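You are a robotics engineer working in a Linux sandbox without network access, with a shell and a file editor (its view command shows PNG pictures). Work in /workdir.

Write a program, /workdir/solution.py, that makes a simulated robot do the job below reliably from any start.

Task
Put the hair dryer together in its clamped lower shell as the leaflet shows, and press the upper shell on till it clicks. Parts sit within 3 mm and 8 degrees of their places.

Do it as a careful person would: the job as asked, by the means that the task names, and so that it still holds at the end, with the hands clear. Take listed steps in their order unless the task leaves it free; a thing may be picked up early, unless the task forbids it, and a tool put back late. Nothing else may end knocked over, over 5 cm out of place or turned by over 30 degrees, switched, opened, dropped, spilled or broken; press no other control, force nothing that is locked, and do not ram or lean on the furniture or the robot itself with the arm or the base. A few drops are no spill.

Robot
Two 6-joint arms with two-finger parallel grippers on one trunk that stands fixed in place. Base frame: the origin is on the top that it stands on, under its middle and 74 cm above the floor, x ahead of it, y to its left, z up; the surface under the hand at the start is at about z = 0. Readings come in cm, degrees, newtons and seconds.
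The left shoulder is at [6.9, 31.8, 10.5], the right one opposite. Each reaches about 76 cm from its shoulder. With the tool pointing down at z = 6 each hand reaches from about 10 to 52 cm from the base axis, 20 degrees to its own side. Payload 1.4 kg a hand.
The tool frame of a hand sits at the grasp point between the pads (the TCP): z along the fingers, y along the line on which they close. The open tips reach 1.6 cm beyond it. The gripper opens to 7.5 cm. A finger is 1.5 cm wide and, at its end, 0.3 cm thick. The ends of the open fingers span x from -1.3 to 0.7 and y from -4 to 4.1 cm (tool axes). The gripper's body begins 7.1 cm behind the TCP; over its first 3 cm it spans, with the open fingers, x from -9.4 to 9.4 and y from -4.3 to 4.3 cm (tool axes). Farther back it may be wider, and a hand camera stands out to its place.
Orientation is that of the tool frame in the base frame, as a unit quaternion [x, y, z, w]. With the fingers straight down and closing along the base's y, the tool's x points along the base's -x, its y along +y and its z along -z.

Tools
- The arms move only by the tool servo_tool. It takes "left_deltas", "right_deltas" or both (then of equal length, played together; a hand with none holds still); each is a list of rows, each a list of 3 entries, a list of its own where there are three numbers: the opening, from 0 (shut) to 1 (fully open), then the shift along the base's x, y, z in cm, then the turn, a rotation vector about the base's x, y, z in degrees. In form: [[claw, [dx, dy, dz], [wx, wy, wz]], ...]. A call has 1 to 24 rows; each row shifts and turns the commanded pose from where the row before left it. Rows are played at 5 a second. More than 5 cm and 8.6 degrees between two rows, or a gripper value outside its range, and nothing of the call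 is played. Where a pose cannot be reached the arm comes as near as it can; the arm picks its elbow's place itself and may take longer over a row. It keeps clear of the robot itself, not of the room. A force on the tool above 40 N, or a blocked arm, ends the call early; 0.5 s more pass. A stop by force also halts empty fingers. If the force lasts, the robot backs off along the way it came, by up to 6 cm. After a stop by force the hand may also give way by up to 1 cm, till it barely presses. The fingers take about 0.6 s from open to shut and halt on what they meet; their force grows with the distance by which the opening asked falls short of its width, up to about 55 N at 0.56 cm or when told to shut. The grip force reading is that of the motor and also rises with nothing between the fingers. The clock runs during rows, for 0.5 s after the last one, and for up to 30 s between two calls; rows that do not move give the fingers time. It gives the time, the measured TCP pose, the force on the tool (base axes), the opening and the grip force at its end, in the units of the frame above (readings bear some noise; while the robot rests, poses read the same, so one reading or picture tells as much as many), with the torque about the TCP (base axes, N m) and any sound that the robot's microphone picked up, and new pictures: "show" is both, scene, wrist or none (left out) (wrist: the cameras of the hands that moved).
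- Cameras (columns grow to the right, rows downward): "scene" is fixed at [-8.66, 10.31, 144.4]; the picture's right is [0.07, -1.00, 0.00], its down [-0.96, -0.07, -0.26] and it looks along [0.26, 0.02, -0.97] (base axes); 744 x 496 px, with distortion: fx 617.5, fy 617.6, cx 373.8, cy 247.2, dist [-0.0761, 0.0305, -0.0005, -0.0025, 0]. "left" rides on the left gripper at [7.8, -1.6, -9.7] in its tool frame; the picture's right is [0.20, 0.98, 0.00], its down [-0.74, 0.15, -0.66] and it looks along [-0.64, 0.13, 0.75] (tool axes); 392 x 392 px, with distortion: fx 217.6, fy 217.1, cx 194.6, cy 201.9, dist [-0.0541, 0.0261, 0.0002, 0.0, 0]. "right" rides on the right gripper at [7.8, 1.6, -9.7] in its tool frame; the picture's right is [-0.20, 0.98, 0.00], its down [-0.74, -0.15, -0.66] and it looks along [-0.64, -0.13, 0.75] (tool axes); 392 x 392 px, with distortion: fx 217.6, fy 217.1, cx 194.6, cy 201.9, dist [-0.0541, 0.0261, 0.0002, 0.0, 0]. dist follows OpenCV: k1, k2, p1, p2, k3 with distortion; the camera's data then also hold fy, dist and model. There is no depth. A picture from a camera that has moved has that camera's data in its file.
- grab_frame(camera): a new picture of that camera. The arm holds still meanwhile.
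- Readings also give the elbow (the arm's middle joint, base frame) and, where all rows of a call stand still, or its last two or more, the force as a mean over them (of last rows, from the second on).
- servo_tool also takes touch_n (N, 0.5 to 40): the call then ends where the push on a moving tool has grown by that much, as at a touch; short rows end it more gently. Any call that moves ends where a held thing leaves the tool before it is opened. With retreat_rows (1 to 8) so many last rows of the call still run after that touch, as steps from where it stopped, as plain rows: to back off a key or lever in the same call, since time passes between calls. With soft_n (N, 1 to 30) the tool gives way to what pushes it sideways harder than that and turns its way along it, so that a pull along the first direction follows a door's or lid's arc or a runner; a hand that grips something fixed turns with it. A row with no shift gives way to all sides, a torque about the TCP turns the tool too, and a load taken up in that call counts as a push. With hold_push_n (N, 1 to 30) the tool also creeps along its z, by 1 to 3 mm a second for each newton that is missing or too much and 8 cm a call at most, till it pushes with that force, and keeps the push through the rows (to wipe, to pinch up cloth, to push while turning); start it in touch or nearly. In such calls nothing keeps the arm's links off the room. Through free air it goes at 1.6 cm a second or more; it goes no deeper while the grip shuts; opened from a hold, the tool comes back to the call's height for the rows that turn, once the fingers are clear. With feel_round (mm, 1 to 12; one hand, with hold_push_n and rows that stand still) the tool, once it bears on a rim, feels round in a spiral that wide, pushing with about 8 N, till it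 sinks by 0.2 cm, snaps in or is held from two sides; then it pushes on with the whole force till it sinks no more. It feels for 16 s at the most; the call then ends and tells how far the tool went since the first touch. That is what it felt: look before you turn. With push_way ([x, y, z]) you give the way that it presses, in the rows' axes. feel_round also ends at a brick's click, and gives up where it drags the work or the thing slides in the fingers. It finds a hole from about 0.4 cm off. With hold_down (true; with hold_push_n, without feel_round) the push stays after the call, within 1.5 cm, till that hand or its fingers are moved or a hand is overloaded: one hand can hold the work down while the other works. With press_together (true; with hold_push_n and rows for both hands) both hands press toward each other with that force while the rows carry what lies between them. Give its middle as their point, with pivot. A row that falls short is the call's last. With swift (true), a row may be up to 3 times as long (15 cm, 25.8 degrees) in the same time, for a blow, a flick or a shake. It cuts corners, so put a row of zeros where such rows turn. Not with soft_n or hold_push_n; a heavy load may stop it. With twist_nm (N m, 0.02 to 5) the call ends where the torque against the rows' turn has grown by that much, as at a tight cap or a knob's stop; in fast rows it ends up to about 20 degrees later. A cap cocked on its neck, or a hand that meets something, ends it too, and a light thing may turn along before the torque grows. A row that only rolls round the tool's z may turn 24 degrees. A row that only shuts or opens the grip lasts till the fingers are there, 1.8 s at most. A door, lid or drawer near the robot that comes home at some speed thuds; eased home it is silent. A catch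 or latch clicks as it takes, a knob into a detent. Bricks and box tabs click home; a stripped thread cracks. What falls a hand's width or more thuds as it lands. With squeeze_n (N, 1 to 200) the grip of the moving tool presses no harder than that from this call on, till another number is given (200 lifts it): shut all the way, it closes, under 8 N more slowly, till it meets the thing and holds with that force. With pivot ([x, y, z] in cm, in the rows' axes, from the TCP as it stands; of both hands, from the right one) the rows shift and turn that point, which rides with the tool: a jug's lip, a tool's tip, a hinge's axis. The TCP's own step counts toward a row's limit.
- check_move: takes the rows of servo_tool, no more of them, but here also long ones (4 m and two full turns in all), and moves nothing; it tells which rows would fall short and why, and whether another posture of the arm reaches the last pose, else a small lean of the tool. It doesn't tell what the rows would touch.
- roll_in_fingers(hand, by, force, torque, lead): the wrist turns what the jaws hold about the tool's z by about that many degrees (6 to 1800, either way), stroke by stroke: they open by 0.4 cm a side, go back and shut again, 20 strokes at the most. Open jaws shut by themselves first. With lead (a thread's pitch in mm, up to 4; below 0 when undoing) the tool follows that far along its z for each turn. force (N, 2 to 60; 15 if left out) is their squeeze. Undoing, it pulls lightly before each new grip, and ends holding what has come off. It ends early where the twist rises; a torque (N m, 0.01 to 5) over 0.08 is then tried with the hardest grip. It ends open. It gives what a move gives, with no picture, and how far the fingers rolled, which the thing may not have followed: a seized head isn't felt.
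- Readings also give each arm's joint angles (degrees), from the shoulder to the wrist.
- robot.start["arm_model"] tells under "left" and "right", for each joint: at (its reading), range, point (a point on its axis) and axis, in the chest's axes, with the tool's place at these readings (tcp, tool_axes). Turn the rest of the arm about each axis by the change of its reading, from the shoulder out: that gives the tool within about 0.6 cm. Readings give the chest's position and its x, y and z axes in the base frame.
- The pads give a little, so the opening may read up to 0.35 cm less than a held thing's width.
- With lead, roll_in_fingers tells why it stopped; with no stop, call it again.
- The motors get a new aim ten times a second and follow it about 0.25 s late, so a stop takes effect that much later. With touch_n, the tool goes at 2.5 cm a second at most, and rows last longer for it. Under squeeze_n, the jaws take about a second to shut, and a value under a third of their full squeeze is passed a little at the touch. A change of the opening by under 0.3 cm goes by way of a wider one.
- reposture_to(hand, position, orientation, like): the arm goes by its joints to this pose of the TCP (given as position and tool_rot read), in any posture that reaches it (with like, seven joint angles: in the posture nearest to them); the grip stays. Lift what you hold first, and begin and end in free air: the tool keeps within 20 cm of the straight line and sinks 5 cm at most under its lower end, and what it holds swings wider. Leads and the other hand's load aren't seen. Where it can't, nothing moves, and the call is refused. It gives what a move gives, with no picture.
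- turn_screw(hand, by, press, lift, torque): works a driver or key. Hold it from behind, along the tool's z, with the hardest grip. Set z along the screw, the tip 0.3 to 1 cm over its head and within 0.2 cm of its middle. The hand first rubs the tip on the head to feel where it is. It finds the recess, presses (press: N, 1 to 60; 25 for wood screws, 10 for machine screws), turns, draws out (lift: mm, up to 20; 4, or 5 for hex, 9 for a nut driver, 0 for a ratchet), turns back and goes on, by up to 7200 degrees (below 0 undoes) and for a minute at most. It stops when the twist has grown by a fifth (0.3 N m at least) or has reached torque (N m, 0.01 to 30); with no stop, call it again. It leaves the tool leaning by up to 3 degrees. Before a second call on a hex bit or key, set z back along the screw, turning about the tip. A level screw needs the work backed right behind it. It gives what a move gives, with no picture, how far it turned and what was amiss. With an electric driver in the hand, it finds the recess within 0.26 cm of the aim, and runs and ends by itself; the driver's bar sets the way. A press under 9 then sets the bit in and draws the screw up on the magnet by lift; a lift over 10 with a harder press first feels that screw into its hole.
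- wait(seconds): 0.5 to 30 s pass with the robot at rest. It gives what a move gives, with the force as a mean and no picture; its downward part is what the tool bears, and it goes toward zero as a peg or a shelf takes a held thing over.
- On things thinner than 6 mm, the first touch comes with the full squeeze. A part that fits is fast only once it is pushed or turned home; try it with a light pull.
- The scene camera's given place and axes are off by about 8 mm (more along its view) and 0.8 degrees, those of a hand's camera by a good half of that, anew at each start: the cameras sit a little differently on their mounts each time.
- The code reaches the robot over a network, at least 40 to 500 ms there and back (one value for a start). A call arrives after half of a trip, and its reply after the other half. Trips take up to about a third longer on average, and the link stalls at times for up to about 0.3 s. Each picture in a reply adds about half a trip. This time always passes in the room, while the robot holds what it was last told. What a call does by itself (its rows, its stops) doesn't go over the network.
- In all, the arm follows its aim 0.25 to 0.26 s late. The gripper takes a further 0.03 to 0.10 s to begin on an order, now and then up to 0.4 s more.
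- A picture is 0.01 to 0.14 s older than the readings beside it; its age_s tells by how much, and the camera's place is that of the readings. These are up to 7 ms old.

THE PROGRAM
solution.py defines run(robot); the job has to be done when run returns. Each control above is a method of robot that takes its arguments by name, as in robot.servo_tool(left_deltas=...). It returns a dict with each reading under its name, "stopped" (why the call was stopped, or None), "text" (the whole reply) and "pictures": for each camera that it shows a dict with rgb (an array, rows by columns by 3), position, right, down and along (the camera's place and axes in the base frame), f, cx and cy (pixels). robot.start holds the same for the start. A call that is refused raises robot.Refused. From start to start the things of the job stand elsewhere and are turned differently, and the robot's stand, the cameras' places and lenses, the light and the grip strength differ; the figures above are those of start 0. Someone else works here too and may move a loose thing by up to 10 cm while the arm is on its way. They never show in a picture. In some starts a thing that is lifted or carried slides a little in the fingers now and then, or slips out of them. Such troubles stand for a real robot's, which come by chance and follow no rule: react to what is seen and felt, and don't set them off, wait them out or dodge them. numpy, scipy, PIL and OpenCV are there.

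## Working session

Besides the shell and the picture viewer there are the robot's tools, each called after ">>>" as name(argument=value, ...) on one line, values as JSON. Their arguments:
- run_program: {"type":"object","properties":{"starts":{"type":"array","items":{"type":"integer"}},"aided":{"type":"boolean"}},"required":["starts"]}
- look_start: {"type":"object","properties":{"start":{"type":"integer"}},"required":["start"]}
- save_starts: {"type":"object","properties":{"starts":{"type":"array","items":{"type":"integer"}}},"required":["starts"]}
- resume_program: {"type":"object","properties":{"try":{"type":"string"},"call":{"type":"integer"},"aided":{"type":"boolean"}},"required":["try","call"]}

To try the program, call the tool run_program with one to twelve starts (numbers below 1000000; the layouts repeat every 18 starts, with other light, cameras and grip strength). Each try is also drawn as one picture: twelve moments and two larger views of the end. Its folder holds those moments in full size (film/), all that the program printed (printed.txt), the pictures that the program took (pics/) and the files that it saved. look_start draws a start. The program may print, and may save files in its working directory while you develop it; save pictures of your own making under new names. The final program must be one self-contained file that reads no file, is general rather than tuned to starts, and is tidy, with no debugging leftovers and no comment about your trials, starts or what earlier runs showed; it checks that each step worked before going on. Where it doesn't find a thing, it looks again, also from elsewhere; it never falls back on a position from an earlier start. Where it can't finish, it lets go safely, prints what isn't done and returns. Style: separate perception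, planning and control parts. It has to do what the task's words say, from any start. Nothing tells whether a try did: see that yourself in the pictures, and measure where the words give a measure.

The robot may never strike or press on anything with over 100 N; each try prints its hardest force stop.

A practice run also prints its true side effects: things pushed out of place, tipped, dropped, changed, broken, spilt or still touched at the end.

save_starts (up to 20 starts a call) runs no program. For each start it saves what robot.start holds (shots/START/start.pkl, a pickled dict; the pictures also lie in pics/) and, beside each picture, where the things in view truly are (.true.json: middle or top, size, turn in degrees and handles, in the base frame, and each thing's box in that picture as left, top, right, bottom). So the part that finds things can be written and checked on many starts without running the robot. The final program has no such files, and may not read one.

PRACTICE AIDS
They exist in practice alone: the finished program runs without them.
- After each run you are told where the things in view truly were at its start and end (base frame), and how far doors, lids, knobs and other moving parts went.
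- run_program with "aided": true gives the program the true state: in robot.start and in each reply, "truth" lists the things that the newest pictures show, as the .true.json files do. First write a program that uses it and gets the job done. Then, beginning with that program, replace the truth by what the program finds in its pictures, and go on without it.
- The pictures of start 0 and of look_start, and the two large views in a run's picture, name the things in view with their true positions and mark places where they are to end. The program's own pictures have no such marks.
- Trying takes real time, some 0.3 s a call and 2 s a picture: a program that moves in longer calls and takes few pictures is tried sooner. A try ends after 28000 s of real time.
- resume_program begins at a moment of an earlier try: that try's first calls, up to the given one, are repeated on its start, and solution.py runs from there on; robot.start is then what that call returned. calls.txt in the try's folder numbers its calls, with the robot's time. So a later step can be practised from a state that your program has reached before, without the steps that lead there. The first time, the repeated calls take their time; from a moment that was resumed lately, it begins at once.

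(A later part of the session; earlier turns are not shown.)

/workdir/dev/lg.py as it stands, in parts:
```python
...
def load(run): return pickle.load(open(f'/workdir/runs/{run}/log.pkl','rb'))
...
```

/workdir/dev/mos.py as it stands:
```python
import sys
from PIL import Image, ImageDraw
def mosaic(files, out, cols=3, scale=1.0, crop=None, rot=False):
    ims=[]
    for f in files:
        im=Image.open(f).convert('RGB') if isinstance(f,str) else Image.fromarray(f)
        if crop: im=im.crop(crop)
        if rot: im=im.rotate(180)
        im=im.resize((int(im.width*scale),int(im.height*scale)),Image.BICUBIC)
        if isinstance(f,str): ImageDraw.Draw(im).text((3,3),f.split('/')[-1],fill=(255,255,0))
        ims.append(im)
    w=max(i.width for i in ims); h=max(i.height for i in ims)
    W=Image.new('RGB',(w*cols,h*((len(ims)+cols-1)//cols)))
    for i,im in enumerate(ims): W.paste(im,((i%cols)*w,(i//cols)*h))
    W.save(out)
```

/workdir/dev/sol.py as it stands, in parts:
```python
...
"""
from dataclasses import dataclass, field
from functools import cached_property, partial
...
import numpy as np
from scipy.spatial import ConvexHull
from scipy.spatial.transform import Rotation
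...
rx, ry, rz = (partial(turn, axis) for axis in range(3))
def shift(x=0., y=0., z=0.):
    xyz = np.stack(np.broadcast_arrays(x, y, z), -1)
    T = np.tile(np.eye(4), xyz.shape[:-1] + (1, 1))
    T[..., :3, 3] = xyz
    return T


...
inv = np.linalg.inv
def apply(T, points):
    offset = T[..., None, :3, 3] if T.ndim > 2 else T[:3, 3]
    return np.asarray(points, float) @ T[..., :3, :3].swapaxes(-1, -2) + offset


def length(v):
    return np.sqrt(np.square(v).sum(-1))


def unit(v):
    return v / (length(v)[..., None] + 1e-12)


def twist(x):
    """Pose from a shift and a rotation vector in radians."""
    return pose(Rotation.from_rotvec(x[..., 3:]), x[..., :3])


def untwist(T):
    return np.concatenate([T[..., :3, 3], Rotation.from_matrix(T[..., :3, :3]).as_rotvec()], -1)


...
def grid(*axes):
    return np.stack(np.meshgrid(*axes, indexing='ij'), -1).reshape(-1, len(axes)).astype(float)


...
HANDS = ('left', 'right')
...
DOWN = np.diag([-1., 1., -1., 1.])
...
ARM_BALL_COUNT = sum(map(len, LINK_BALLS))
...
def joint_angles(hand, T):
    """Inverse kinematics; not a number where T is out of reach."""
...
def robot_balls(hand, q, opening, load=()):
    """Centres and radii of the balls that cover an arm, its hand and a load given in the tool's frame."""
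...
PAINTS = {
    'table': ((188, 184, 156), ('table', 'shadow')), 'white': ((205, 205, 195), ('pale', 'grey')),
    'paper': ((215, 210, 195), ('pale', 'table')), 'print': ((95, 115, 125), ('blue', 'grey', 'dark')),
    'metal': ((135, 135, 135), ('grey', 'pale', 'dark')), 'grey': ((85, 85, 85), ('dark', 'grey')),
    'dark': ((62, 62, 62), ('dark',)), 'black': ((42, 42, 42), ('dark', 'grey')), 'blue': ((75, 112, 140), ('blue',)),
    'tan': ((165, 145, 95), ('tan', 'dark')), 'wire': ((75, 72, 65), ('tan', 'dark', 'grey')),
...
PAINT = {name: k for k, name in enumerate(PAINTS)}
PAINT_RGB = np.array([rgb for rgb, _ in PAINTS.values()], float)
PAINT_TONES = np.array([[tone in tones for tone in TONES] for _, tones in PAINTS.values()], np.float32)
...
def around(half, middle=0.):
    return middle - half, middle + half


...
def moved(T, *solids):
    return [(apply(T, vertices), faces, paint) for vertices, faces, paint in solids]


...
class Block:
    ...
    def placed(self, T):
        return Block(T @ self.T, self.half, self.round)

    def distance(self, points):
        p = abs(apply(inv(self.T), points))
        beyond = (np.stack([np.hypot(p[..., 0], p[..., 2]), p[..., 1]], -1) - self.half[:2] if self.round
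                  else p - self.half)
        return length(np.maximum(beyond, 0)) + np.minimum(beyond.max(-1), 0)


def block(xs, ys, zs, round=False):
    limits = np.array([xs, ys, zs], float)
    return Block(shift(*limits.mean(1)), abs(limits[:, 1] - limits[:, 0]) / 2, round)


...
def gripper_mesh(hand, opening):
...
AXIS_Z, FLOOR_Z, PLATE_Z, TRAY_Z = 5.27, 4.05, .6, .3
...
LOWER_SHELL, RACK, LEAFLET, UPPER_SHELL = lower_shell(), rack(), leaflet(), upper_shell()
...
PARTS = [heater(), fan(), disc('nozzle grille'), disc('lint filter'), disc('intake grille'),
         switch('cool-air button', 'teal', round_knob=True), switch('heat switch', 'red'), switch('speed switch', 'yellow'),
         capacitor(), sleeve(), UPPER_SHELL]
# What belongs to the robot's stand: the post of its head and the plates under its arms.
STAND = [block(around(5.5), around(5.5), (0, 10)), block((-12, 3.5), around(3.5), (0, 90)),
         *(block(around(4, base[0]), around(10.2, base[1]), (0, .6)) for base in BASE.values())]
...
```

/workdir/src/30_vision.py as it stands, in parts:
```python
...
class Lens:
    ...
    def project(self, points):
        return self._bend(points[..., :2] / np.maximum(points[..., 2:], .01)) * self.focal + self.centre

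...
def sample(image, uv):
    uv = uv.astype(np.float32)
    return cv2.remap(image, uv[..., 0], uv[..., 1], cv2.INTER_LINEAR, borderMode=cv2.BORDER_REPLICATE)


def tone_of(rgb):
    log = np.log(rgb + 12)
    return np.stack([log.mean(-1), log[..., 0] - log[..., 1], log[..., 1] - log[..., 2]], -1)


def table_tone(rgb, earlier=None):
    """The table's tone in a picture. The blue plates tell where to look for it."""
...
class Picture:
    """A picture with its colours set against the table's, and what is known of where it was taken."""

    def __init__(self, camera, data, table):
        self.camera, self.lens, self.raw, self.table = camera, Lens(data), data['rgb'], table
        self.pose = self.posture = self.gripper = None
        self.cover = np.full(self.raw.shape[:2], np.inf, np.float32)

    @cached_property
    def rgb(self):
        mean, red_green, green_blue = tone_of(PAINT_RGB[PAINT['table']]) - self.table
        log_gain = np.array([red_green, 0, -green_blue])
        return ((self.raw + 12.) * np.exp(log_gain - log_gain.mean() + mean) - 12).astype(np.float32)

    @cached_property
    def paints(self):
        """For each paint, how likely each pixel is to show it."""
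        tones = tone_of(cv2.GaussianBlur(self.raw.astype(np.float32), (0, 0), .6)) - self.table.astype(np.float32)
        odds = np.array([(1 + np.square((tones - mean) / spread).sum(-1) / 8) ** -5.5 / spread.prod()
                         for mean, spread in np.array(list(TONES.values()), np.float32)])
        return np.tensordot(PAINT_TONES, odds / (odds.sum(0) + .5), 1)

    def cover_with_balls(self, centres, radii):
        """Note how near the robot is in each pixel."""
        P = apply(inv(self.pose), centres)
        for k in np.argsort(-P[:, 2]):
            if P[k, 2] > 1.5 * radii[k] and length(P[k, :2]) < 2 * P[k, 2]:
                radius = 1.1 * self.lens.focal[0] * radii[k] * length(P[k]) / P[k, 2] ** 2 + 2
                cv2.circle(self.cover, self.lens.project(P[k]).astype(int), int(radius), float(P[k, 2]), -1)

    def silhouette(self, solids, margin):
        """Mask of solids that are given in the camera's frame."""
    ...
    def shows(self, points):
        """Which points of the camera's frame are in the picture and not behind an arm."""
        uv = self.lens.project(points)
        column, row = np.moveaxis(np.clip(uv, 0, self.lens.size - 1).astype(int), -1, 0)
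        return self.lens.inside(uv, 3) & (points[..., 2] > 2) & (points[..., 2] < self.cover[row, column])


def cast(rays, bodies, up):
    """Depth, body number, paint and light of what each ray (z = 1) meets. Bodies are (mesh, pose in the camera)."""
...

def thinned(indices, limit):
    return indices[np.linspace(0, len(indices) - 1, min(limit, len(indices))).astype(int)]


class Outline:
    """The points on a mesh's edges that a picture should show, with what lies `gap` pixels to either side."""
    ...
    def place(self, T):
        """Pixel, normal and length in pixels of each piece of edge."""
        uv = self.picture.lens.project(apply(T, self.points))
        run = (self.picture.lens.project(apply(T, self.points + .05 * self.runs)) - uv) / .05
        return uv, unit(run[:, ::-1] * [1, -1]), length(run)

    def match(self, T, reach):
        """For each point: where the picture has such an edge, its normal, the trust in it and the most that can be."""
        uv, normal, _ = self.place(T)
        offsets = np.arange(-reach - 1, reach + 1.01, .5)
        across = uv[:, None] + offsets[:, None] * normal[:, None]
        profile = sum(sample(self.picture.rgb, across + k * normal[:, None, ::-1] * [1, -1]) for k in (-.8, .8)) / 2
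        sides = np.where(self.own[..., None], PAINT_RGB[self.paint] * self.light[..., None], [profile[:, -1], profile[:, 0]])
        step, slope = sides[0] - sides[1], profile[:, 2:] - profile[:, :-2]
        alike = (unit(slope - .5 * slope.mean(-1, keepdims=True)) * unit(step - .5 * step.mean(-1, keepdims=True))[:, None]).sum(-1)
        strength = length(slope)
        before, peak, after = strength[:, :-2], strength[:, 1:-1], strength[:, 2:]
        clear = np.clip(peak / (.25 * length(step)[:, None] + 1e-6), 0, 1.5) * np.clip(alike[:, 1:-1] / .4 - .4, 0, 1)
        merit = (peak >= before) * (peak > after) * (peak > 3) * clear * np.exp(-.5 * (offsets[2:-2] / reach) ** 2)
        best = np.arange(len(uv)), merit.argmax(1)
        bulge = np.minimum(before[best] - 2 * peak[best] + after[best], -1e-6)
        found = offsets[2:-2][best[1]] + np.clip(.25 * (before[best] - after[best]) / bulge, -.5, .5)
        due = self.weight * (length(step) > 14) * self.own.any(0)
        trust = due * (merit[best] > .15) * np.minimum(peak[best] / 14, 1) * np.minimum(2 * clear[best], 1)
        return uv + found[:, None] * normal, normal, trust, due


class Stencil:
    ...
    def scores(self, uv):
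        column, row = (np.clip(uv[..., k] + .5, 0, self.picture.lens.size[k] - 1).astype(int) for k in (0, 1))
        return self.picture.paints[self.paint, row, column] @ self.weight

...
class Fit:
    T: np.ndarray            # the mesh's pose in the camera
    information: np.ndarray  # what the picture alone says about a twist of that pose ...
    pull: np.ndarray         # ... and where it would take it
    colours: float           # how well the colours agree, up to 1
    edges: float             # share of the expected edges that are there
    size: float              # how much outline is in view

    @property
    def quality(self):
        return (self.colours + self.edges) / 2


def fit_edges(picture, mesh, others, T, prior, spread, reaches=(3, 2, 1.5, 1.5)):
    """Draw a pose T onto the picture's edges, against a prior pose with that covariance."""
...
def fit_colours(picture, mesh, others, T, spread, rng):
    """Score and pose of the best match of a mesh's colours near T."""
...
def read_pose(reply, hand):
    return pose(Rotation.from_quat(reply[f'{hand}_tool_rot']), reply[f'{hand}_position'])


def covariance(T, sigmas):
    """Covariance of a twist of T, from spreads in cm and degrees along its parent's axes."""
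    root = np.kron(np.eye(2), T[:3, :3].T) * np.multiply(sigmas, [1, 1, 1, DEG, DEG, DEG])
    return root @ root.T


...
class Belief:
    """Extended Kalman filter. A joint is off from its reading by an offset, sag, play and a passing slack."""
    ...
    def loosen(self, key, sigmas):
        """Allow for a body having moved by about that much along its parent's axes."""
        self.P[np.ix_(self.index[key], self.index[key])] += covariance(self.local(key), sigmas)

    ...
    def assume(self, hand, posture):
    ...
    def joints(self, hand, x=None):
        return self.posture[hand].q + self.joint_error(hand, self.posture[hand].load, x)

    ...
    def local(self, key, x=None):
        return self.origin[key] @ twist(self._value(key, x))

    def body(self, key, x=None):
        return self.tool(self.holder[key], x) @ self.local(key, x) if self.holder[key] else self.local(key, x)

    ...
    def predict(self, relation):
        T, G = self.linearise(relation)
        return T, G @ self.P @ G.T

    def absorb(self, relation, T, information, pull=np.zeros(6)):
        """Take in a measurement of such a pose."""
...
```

```bash
cd /workdir && python - <<'E'
import re
p='src/30_vision.py'; s=open(p).read()
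s=s.replace('''    @cached_property
    def rgb(self):''','''    @property
    def rgb(self):''').replace('''        """For each paint, how likely each pixel is to show it."""''','''        """For each paint, how likely each pixel is to show it, from 0 to 255."""''').replace('''        return np.tensordot(PAINT_TONES, odds / (odds.sum(0) + .5), 1)''','''        return np.tensordot(255 * PAINT_TONES, odds / (odds.sum(0) + .5), 1).astype(np.uint8)''').replace('''        return self.picture.paints[self.paint, row, column] @ self.weight''','''        return self.picture.paints[self.paint, row, column] @ (self.weight / 255).astype(np.float32)''')
s=s.replace('''    @property
    def rgb(self):
        mean, red_green, green_blue = tone_of(PAINT_RGB[PAINT['table']]) - self.table
        log_gain = np.array([red_green, 0, -green_blue])
        return ((self.raw + 12.) * np.exp(log_gain - log_gain.mean() + mean) - 12).astype(np.float32)
''','''    def colours(self, uv):
        """The colours at those pixels, as the standard light would show them."""
        mean, red_green, green_blue = tone_of(PAINT_RGB[PAINT['table']]) - self.table
        log_gain = np.array([red_green, 0, -green_blue])
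        return (sample(self.raw.astype(np.float32), uv) + 12) * np.exp(log_gain - log_gain.mean() + mean) - 12
''').replace('''        profile = sum(sample(self.picture.rgb, across + k * normal[:, None, ::-1] * [1, -1]) for k in (-.8, .8)) / 2''','''        profile = sum(self.picture.colours(across + k * normal[:, None, ::-1] * [1, -1]) for k in (-.8, .8)) / 2''')
open(p,'w').write(s)
E
cat > src/40_world.py <<'E'

# ======================================================================================================================
# Perception: finding things and keeping track of them
# ======================================================================================================================

def top_probes(thing, rest):
    """Points, paints and weights that tell a thing from above: its upper faces, and a rim where it is not."""
    corners = apply(rest, thing.mesh.vertices)
    step = np.clip(thing.mesh.radius / 25, .2, .6)
    xs, ys = (np.arange(low - 2, high + 2, step) for low, high in zip(corners.min(0)[:2], corners.max(0)[:2]))
    xy, height = grid(xs, ys), 2000.
    rays = np.c_[xy * [-1, 1] / height, np.ones(len(xy))]
    depth, owner, paint, _ = cast(rays, [(thing.mesh, inv(shift(z=height) @ DOWN) @ rest)], np.array([0, 0, -1]))
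    away, nearest = distance_transform_edt((owner < 0).reshape(len(xs), -1), step, return_indices=True)
    away, nearest = away.ravel(), (nearest[0] * len(ys) + nearest[1]).ravel()
    groups = [np.flatnonzero((owner == 0) & (paint == k)) for k in np.unique(paint[owner == 0])]
    shares = np.sqrt([len(group) for group in groups])
    groups = [thinned(group, 1 + int(130 * share / shares.sum())) for group, share in zip(groups, shares)]
    inside, rim = np.concatenate(groups), thinned(np.flatnonzero((away > 1.1) & (away < 1.9)), 60)
    chosen = np.r_[inside, rim]
    weights = np.r_[np.full(len(inside), 1 / len(inside)), np.full(len(rim), -.8 / len(rim))]
    return np.c_[xy[chosen], height - depth[nearest[chosen]]], paint[nearest[chosen]], weights


class TopView:
    """Pictures laid over one another on level planes. Masked pixels are left out."""
    CELL, PAD = .5, 64
    XS, YS = np.arange(-16, 100, CELL), np.arange(-70, 90, CELL)
    CELLS = grid(XS, YS).reshape(len(XS), len(YS), 2)
    LEVELS = np.array([.3, 1.8, 3.2, 4.6, 6.5, 10, 14, 18, 22])

    def __init__(self, pictures, masks):
        self.pictures, self.masks, self.layers = pictures, masks, {}

    def layer(self, level):
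        """For each paint, its share in each cell; and how well each cell has been seen."""
        if level not in self.layers:
            cells = np.insert(self.CELLS, 2, self.LEVELS[level], -1)
            total, seen = np.zeros((len(PAINTS), *cells.shape[:2]), np.float32), np.zeros(cells.shape[:2], np.float32)
            for picture, mask in zip(self.pictures, self.masks):
                P = apply(inv(picture.pose), cells)
                uv = picture.lens.project(P).astype(np.float32)
                fineness = picture.lens.focal[0] * (picture.pose[2, 3] - cells[..., 2]) / np.square(P).sum(-1)
                weight = picture.shows(P) * (sample(mask.astype(np.uint8), uv) == 0) * np.clip(fineness, 0, 8) ** 2
                total += np.array([sample(paint, uv) for paint in picture.paints]) * weight.astype(np.float32)
                seen += weight
            self.layers[level] = (total / (seen + .3)).astype(np.uint8), seen
        return self.layers[level]

    def share(self, paint):
        return self.layer(0)[0][PAINT[paint]] / 255

    def matches(self, thing, rest, allowed, count):
        """The places where a thing matches best: (score, pose), the best first."""
        points, paints, weights = top_probes(thing, rest)
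        levels = abs(points[:, 2:] - self.LEVELS).argmin(1)
        maps = {key: np.pad(self.layer(key[0])[0][key[1]].astype(np.float32), self.PAD) for key in set(zip(levels, paints))}
        yaws = np.linspace(0, 360, int(np.clip(4 * thing.mesh.radius, 8, 60)), endpoint=False)
        best, best_yaw = np.full(allowed.shape, -1, np.float32), np.zeros(allowed.shape)
        for yaw in yaws:
            score = np.zeros_like(best)
            offsets = np.round(apply(rz(yaw), points)[:, :2] / self.CELL).astype(int) + self.PAD
            for (i, j), level, paint, weight in zip(offsets, levels, paints, weights):
                cv2.scaleAdd(maps[level, paint][i:i + len(self.XS), j:j + len(self.YS)], weight / 255, score, score)
            best_yaw[score > best] = yaw
            best = np.maximum(best, score)
        best, found = np.where(allowed, best, -1), []
        for _ in range(count):
            at = np.unravel_index(best.argmax(), best.shape)
            found.append((float(best[at]), shift(*self.CELLS[at]) @ rz(best_yaw[at]) @ rest))
            best[length(self.CELLS - self.CELLS[at]) < max(3, thing.mesh.radius / 2)] = -1
        return found


class World:
    """What the robot knows: the filter, the things in it, the top view and the room that is free of walls."""
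    GOOD = .45      # the least quality of a fit that is believed

    def __init__(self, start):
        self.belief, self.rng = Belief(start), np.random.default_rng(0)
        self.known, self.opening, self.tones, self.survey, self.overview = [], {}, {}, [], None
        self.read(start)
        self.footing = np.vstack([self.balls(hand)[0][:, :2] for hand in HANDS] + [[(-35, -38), (-35, 38)]])
        self.walls = ConvexHull(self.footing).equations

    def read(self, reply):
        for hand in HANDS:
            self.belief.read(hand, joint_angles(hand, read_pose(reply, hand)))
            self.opening[hand] = reply[f'{hand}_opening']

    def pose(self, thing):
        return self.belief.body(thing.name)

    def put(self, thing, T, sigmas, holder=None):
        self.belief.put(thing.name, T, sigmas, holder)
        if thing not in self.known:
            self.known.append(thing)

    def forget(self, thing):
        self.known = [other for other in self.known if other is not thing]

    def held(self, hand):
        return next((thing for thing in self.known if self.belief.holder[thing.name] == hand), None)

    def blocks(self, but=()):
        return STAND + [block.placed(self.pose(thing)) for thing in self.known
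                        if thing not in but and not self.belief.holder[thing.name] for block in thing.blocks]

    def balls(self, hand):
        return robot_balls(hand, self.belief.joints(hand), self.opening[hand])

    def support(self, xy):
        """Height of the table or of the plate that lies on it there."""
        for thing, z in ((LOWER_SHELL, PLATE_Z), (RACK, TRAY_Z)):
            if thing in self.known and thing.blocks[0].placed(self.pose(thing)).distance(np.r_[xy, z / 2]) < .05:
                return z
        near = length(TopView.CELLS - xy)
        blue = self.overview.share('blue')[(near > 1) & (near < 3)].mean() if self.overview else 0
        return TRAY_Z * (blue > .45)

    # ---- pictures

    def picture(self, camera, data):
        self.tones[camera] = table_tone(data['rgb'], self.tones.get(camera))
        picture = Picture(camera, data, self.tones[camera])
        picture.pose = self.belief.camera(camera)
        sets = [POST_BALLS.T[:3].T, POST_BALLS[:, 3]], *([values[:ARM_BALL_COUNT if hand == camera else None]
                                                          for values in self.balls(hand)] for hand in HANDS)
        picture.cover_with_balls(*map(np.concatenate, zip(*sets)))
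        if camera in HANDS:
            picture.posture, picture.gripper = self.belief.posture[camera], gripper_mesh(camera, self.opening[camera])
        return picture

    @contextmanager
    def at(self, picture):
        """Go back to the posture in which a picture was taken."""
        now = self.belief.posture.get(picture.camera)
        if now:
            self.belief.assume(picture.camera, picture.posture)
        picture.pose = self.belief.camera(picture.camera)
        yield
        picture.pose = self.belief.camera(picture.camera)
        if now:
            self.belief.assume(picture.camera, now)

    def bodies(self, picture, but=None):
        """Meshes and poses, in the camera's frame, of all that may hide something in a picture."""
        bodies = [(thing.mesh, inv(picture.pose) @ self.pose(thing)) for thing in self.known if thing is not but]
        if picture.gripper:
            bodies.append((picture.gripper, inv(self.belief.local((picture.camera, 'mount')))))
        return bodies

    def beside(self, picture, thing, T):
        """Those of the bodies that lie in the same direction as a thing at T."""
        def cone(mesh, at):
            middle = apply(at, mesh.middle)
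            return unit(middle), np.arcsin(mesh.radius / length(middle)) if length(middle) > mesh.radius else np.pi
        axis, angle = cone(thing.mesh, T)
        return [body for body in self.bodies(picture, thing)
                if np.arccos(np.clip(cone(*body)[0] @ axis, -1, 1)) < angle + cone(*body)[1] + .1]

    def top_view(self, pictures, but=()):
        """The top view without the robot's hands and the known things. Plates stay in it, as things may lie on them."""
        masks = []
        for picture in pictures:
            with self.at(picture):
                shown = [thing.mesh for thing in but]
                solids = [solid for mesh, T in self.bodies(picture) if mesh not in shown for solid in moved(T, *mesh.solids)
                          if solid[2] != PAINT['blue']]
                masks.append(picture.silhouette(solids, 4))
        return TopView(pictures, masks)

    def map_room(self):
        """Bring the top view up to date. There is no wall where there is table."""
        self.overview = self.top_view(self.survey, but=PARTS)
        table = (self.overview.share('table') > .6).astype(np.uint8)
        table = cv2.morphologyEx(table, cv2.MORPH_OPEN, cv2.getStructuringElement(cv2.MORPH_ELLIPSE, (11, 11))) > 0
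        self.walls = ConvexHull(np.vstack([self.footing, TopView.CELLS[table]])).equations

    def wall_distance(self, points):
        return -(points[..., :2] @ self.walls[:, :2].T + self.walls[:, 2]).max(-1)

    # ---- fitting

    def calibrate(self, picture):
        """Find how a hand's camera sits from the fingers in its picture."""
        def relation(x):
            return inv(self.belief.local((picture.camera, 'mount'), x))
        T, spread = self.belief.predict(relation)
        fit = fit_edges(picture, picture.gripper, [], fit_colours(picture, picture.gripper, [], T, spread, self.rng)[1], T, spread)
        if fit and fit.edges > .5:
            self.belief.absorb(relation, fit.T, fit.information, fit.pull)
        return bool(fit and fit.edges > .5)

    def relation(self, picture, thing):
        return lambda x: inv(self.belief.camera(picture.camera, x)) @ self.belief.body(thing.name, x)

    def fit(self, picture, thing, T, spread):
        others = self.beside(picture, thing, T)
        return fit_edges(picture, thing.mesh, others, fit_colours(picture, thing.mesh, others, T, spread, self.rng)[1], T, spread)

    def track(self, picture, thing, leeway=None):
        """Refine a known thing's pose from a picture. With a leeway, also try whether it has moved by that much."""
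        with self.at(picture):
            relation = self.relation(picture, thing)
            T, spread = self.belief.predict(relation)
            fit = self.fit(picture, thing, T, spread)
            if leeway:
                wide = self.fit(picture, thing, T, spread + covariance(self.belief.local(thing.name), leeway))
                if wide and wide.quality > max(self.GOOD, (fit.quality if fit else 0) + .06):
                    self.belief.loosen(thing.name, leeway)
                    fit = wide
            if not fit or fit.quality < self.GOOD or fit.size < 8:
                return None
            self.belief.absorb(relation, fit.T, fit.information, fit.pull)
            return fit

    def guesses(self, picture, thing, poses, sigmas, count):
        """Quality and base pose of the best fits from some poses, the best first."""
        trials = []
        with self.at(picture):
            camera, doubt = self.belief.predict(partial(self.belief.camera, picture.camera))
            for T in poses:
                seen = inv(camera) @ T
                carry = untwist(inv(seen) @ twist(1e-4 * np.eye(6)) @ seen).T * 1e4
                spread, others = covariance(T, sigmas) + carry @ doubt @ carry.T, self.beside(picture, thing, seen)
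                trials.append((*fit_colours(picture, thing.mesh, others, seen, spread, self.rng), seen, spread, others))
            fits = [fit_edges(picture, thing.mesh, others, found, seen, spread)
                    for _, found, seen, spread, others in sorted(trials, key=lambda trial: -trial[0])[:count]]
        return sorted([(fit.quality, camera @ fit.T, fit) for fit in fits if fit and fit.size > 8], key=lambda guess: -guess[0])

    def adopt(self, picture, thing, T, fit, sigmas):
        self.put(thing, T, sigmas)
        with self.at(picture):
            self.belief.absorb(self.relation(picture, thing), fit.T, fit.information, fit.pull)

    def locate_fixed(self, thing):
        """Find the fixture, the rack or the leaflet in the survey."""
        top, best = self.top_view(self.survey), (self.GOOD, )
        for _, T in top.matches(thing, shift(), np.ones(TopView.CELLS.shape[:2], bool), 3):
            for picture in self.best_pictures(thing, T)[:2]:
                for quality, found, fit in self.guesses(picture, thing, [T], [1.5, 1.5, .03, .05, .05, 4], 1):
                    best = max(best, (quality, picture, found, fit), key=lambda entry: entry[0])
        if len(best) > 1:
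            _, picture, found, fit = best
            self.adopt(picture, thing, upright(found, 0.), fit, [4, 4, .03, .05, .05, 6])

    def best_pictures(self, thing, T):
        """The survey's pictures that show a thing at T, the best first."""
        merits = []
        for picture in self.survey:
            P = apply(inv(picture.pose) @ T, thinned(thing.mesh.points, 100))
            shown = picture.shows(P) & (P[:, 1] < (0 if picture.gripper else np.inf))
            merits.append(shown.mean() ** 2 * picture.lens.focal[0] / length(P).mean())
        return [self.survey[k] for k in np.argsort(merits)[::-1] if merits[k] > 0]

    def candidates(self, part, top, near=None):
        """Places in a top view where a loose part may lie, the likeliest first."""
        cells = np.insert(TopView.CELLS, 2, .3, -1)
        allowed = (self.wall_distance(cells) > 0) & (np.min([block.distance(cells) for block in STAND], 0) > 1.5)
        if near is not None:
            allowed &= length(TopView.CELLS - near[:2]) < 16
        return [T for score, T in top.matches(part, part.rests[0], allowed, 3) if score > .1]

    def identify(self, picture, part, xy, rests):
        """Guesses at how a part lies at about that place."""
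        turns = np.arange(0, 180 if part.reversible else 360, 30)
        middle = part.mesh.middle
        poses = [shift(*(xy - apply(rz(yaw) @ rest, middle)[:2]), self.support(xy)) @ rz(yaw) @ rest
                 for rest in rests for yaw in turns]
        return self.guesses(picture, part, poses, [.6, .6, .15, 2, 2, 12], 5)


def upright(T, z):
    """The level pose at height z that is nearest to T."""
    return shift(T[0, 3], T[1, 3], z) @ rz(np.degrees(np.arctan2(T[1, 0] - T[0, 1], T[0, 0] + T[1, 1])))

E
python - <<'E'
p='/workdir/src/10_geometry.py'; s=open(p).read()
s=s.replace('from dataclasses import','from contextlib import contextmanager\nfrom dataclasses import').replace('from scipy.spatial import ConvexHull','from scipy.ndimage import distance_transform_edt\nfrom scipy.spatial import ConvexHull')
open(p,'w').write(s)
p='/workdir/src/30_vision.py'; s=open(p).read()
s=s.replace('''def thinned(indices, limit):
    return indices[np.linspace(0, len(indices) - 1, min(limit, len(indices))).astype(int)]''','''def thinned(items, limit):
    return items[np.linspace(0, len(items) - 1, min(limit, len(items))).astype(int)]''')
open(p,'w').write(s)
p='/workdir/src/20_shapes.py'; s=open(p).read()
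s=s.replace('''STAND = [block(around(5.5)''','''POST_BALLS = np.array([[0, 0, 2, 5.5], [0, 0, 7, 4.5]] + [[-.3 * z, 0, 10 + z, 2.6] for z in range(0, 50, 3)])
STAND = [block(around(5.5)''')
open(p,'w').write(s)
E
cat > dev/show.py <<'E'
import numpy as np, cv2
def overlay(S, pic, bodies, scale=2, cover=False, crop=None, color=(255,0,255)):
    """bodies: (mesh, T in camera). draws the visible outline points"""
    im=cv2.resize(pic.raw,None,fx=scale,fy=scale,interpolation=cv2.INTER_CUBIC)
    if cover:
        m=cv2.resize(np.isfinite(pic.cover).astype(np.uint8),None,fx=scale,fy=scale,interpolation=cv2.INTER_NEAREST)
        cs,_=cv2.findContours(m,cv2.RETR_LIST,cv2.CHAIN_APPROX_NONE); cv2.drawContours(im,cs,-1,(0,255,0),1)
    for k,(mesh,T) in enumerate(bodies):
        try: o=S.Outline(pic,mesh,T,[b for j,b in enumerate(bodies) if j!=k],1.1,3000)
        except ValueError: continue
        if len(o.points):
            uv=((o.place(T)[0]+.5)*scale-.5).round().astype(int); ok=(uv>=0).all(1)&(uv<np.array(im.shape[1::-1])).all(1)
            im[uv[ok,1],uv[ok,0]]=color
    if crop is not None:
        c,r=crop; c=(np.array(c)*scale).astype(int); r=int(r*scale); im=np.pad(im,((r,r),(r,r),(0,0))); c=np.clip(c,0,np.array(im.shape[1::-1])-2*r); im=im[c[1]:c[1]+2*r,c[0]:c[0]+2*r]
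    return np.ascontiguousarray(im)
def label(im,t):
    im=np.ascontiguousarray(im); cv2.putText(im,t,(3,13),0,.42,(0,0,0),3); cv2.putText(im,t,(3,13),0,.42,(255,255,0),1); return im
E
cat src/*.py > dev/sol.py
cat > tmp/s1.py <<'E'
import sys,time,pickle,json,glob; sys.path.insert(0,'dev')
import sol as S
from sol import *
from mos import mosaic
from show import *
np.set_printoptions(precision=2, suppress=True, linewidth=170)
def truth(s):
    d={}
    for f in glob.glob(f'shots/{s}/pics/*.true.json'):
        j=json.load(open(f))
        for t in (j if isinstance(j,list) else j.get('things',j)): d[t['name']]=t
    return d
ims=[]
for s in map(int,sys.argv[1:]):
    st=pickle.load(open(f'shots/{s}/start.pkl','rb')); w=World(st); d=truth(s); t=time.time()
    pic=w.picture('scene',st['pictures']['scene']); w.survey.append(pic); out=''
    for th in (LOWER_SHELL,RACK,LEAFLET):
        w.locate_fixed(th)
        if th in w.known:
            T=w.pose(th); f=w.track(pic,th); out+=' %s %s y%.0f q%.2f/%.2f'%(th.name[:5],T[:2,3],np.degrees(np.arctan2(T[1,0],T[0,0])),f.colours if f else 0,f.edges if f else 0)
        else: out+=' %s -'%th.name
    w.map_room()
    print(s,out,'true rack',d['lint filter']['centre'][:2],'%.1fs'%(time.time()-t),pic.table)
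    im=overlay(S,pic,w.bodies(pic),1,True)
    c=TopView.CELLS[abs(w.wall_distance(TopView.CELLS))<.3]; uv=pic.lens.project(apply(inv(pic.pose),np.insert(c,2,0,-1))).astype(int); uv=uv[pic.lens.inside(uv)]; im[uv[:,1],uv[:,0]]=(255,0,0)
    ims.append(label(im,str(s)))
mosaic(ims,'tmp/a.png',cols=3,scale=.9)
E
rm -f tmp/a.png; python tmp/s1.py 0 1 2 3 4 5 6 7 8 9 10 15
```

```text
0  lower [44.   20.48] y-1 q0.82/0.64 rack [46.05 48.49] y179 q0.82/0.53 leaflet - true rack [32.5, 44.0] 3.5s [5.3  0.02 0.18]
1  lower [40.38 19.05] y0 q0.79/0.67 rack [32.53 43.62] y0 q0.80/0.72 leafl [54.26 16.67] y-0 q0.64/0.51 true rack [32.5, 44.0] 3.9s [5.21 0.07 0.15]
2  lower [36.14 13.99] y-0 q0.66/0.71 rack [37.75 41.14] y-180 q0.61/0.43 leaflet - true rack [27.5, 39.0] 3.1s [5.02 0.03 0.17]
3  lower [40.53  8.68] y0 q0.73/0.69 rack [42.2  35.93] y-180 q0.55/0.43 leaflet - true rack [32.5, 34.0] 3.0s [5.15 0.01 0.16]
4  lower [40.18 18.48] y-1 q0.93/0.75 rack [32.85 43.09] y-1 q0.81/0.69 leaflet - true rack [32.5, 44.0] 2.8s [ 5.15 -0.03  0.1 ]
5  lower [41.78 20.33] y-0 q0.91/0.69 rack [33.73 45.06] y-0 q0.82/0.72 leaflet - true rack [32.5, 44.0] 3.1s [5.11 0.02 0.15]
6  lower [41.45 18.87] y-0 q0.86/0.69 rack [34.75 43.32] y-0 q0.71/0.61 leafl [53.81 18.37] y1 q0.69/0.55 true rack [32.5, 44.0] 3.1s [5.06 0.06 0.22]
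7  lower [36.45 14.15] y-0 q0.83/0.72 rack [ 31.28 -15.73] y-90 q0.78/0.49 leaflet - true rack [27.5, 39.0] 2.5s [5.21 0.04 0.2 ]
8  lower shell - rack [33.04 46.7 ] y1 q0.79/0.56 leaflet - true rack [32.5, 44.0] 2.5s [5.32 0.03 0.15]
9  lower [39.82 11.65] y90 q0.88/0.75 rack [15.23  3.73] y90 q0.80/0.71 leaflet - true rack [16.0, 2.5] 2.7s [5.16 0.   0.11]
10  lower [35.61 22.62] y-0 q0.73/0.72 rack [ 37.74 -17.58] y90 q0.84/0.50 leaflet - true rack [27.5, 49.0] 3.3s [5.26 0.02 0.2 ]
15  lower [41.47 18.58] y-1 q0.82/0.74 rack [34.63 42.82] y-1 q0.73/0.54 leaflet - true rack [32.5, 44.0] 3.5s [5.29 0.02 0.14]
```

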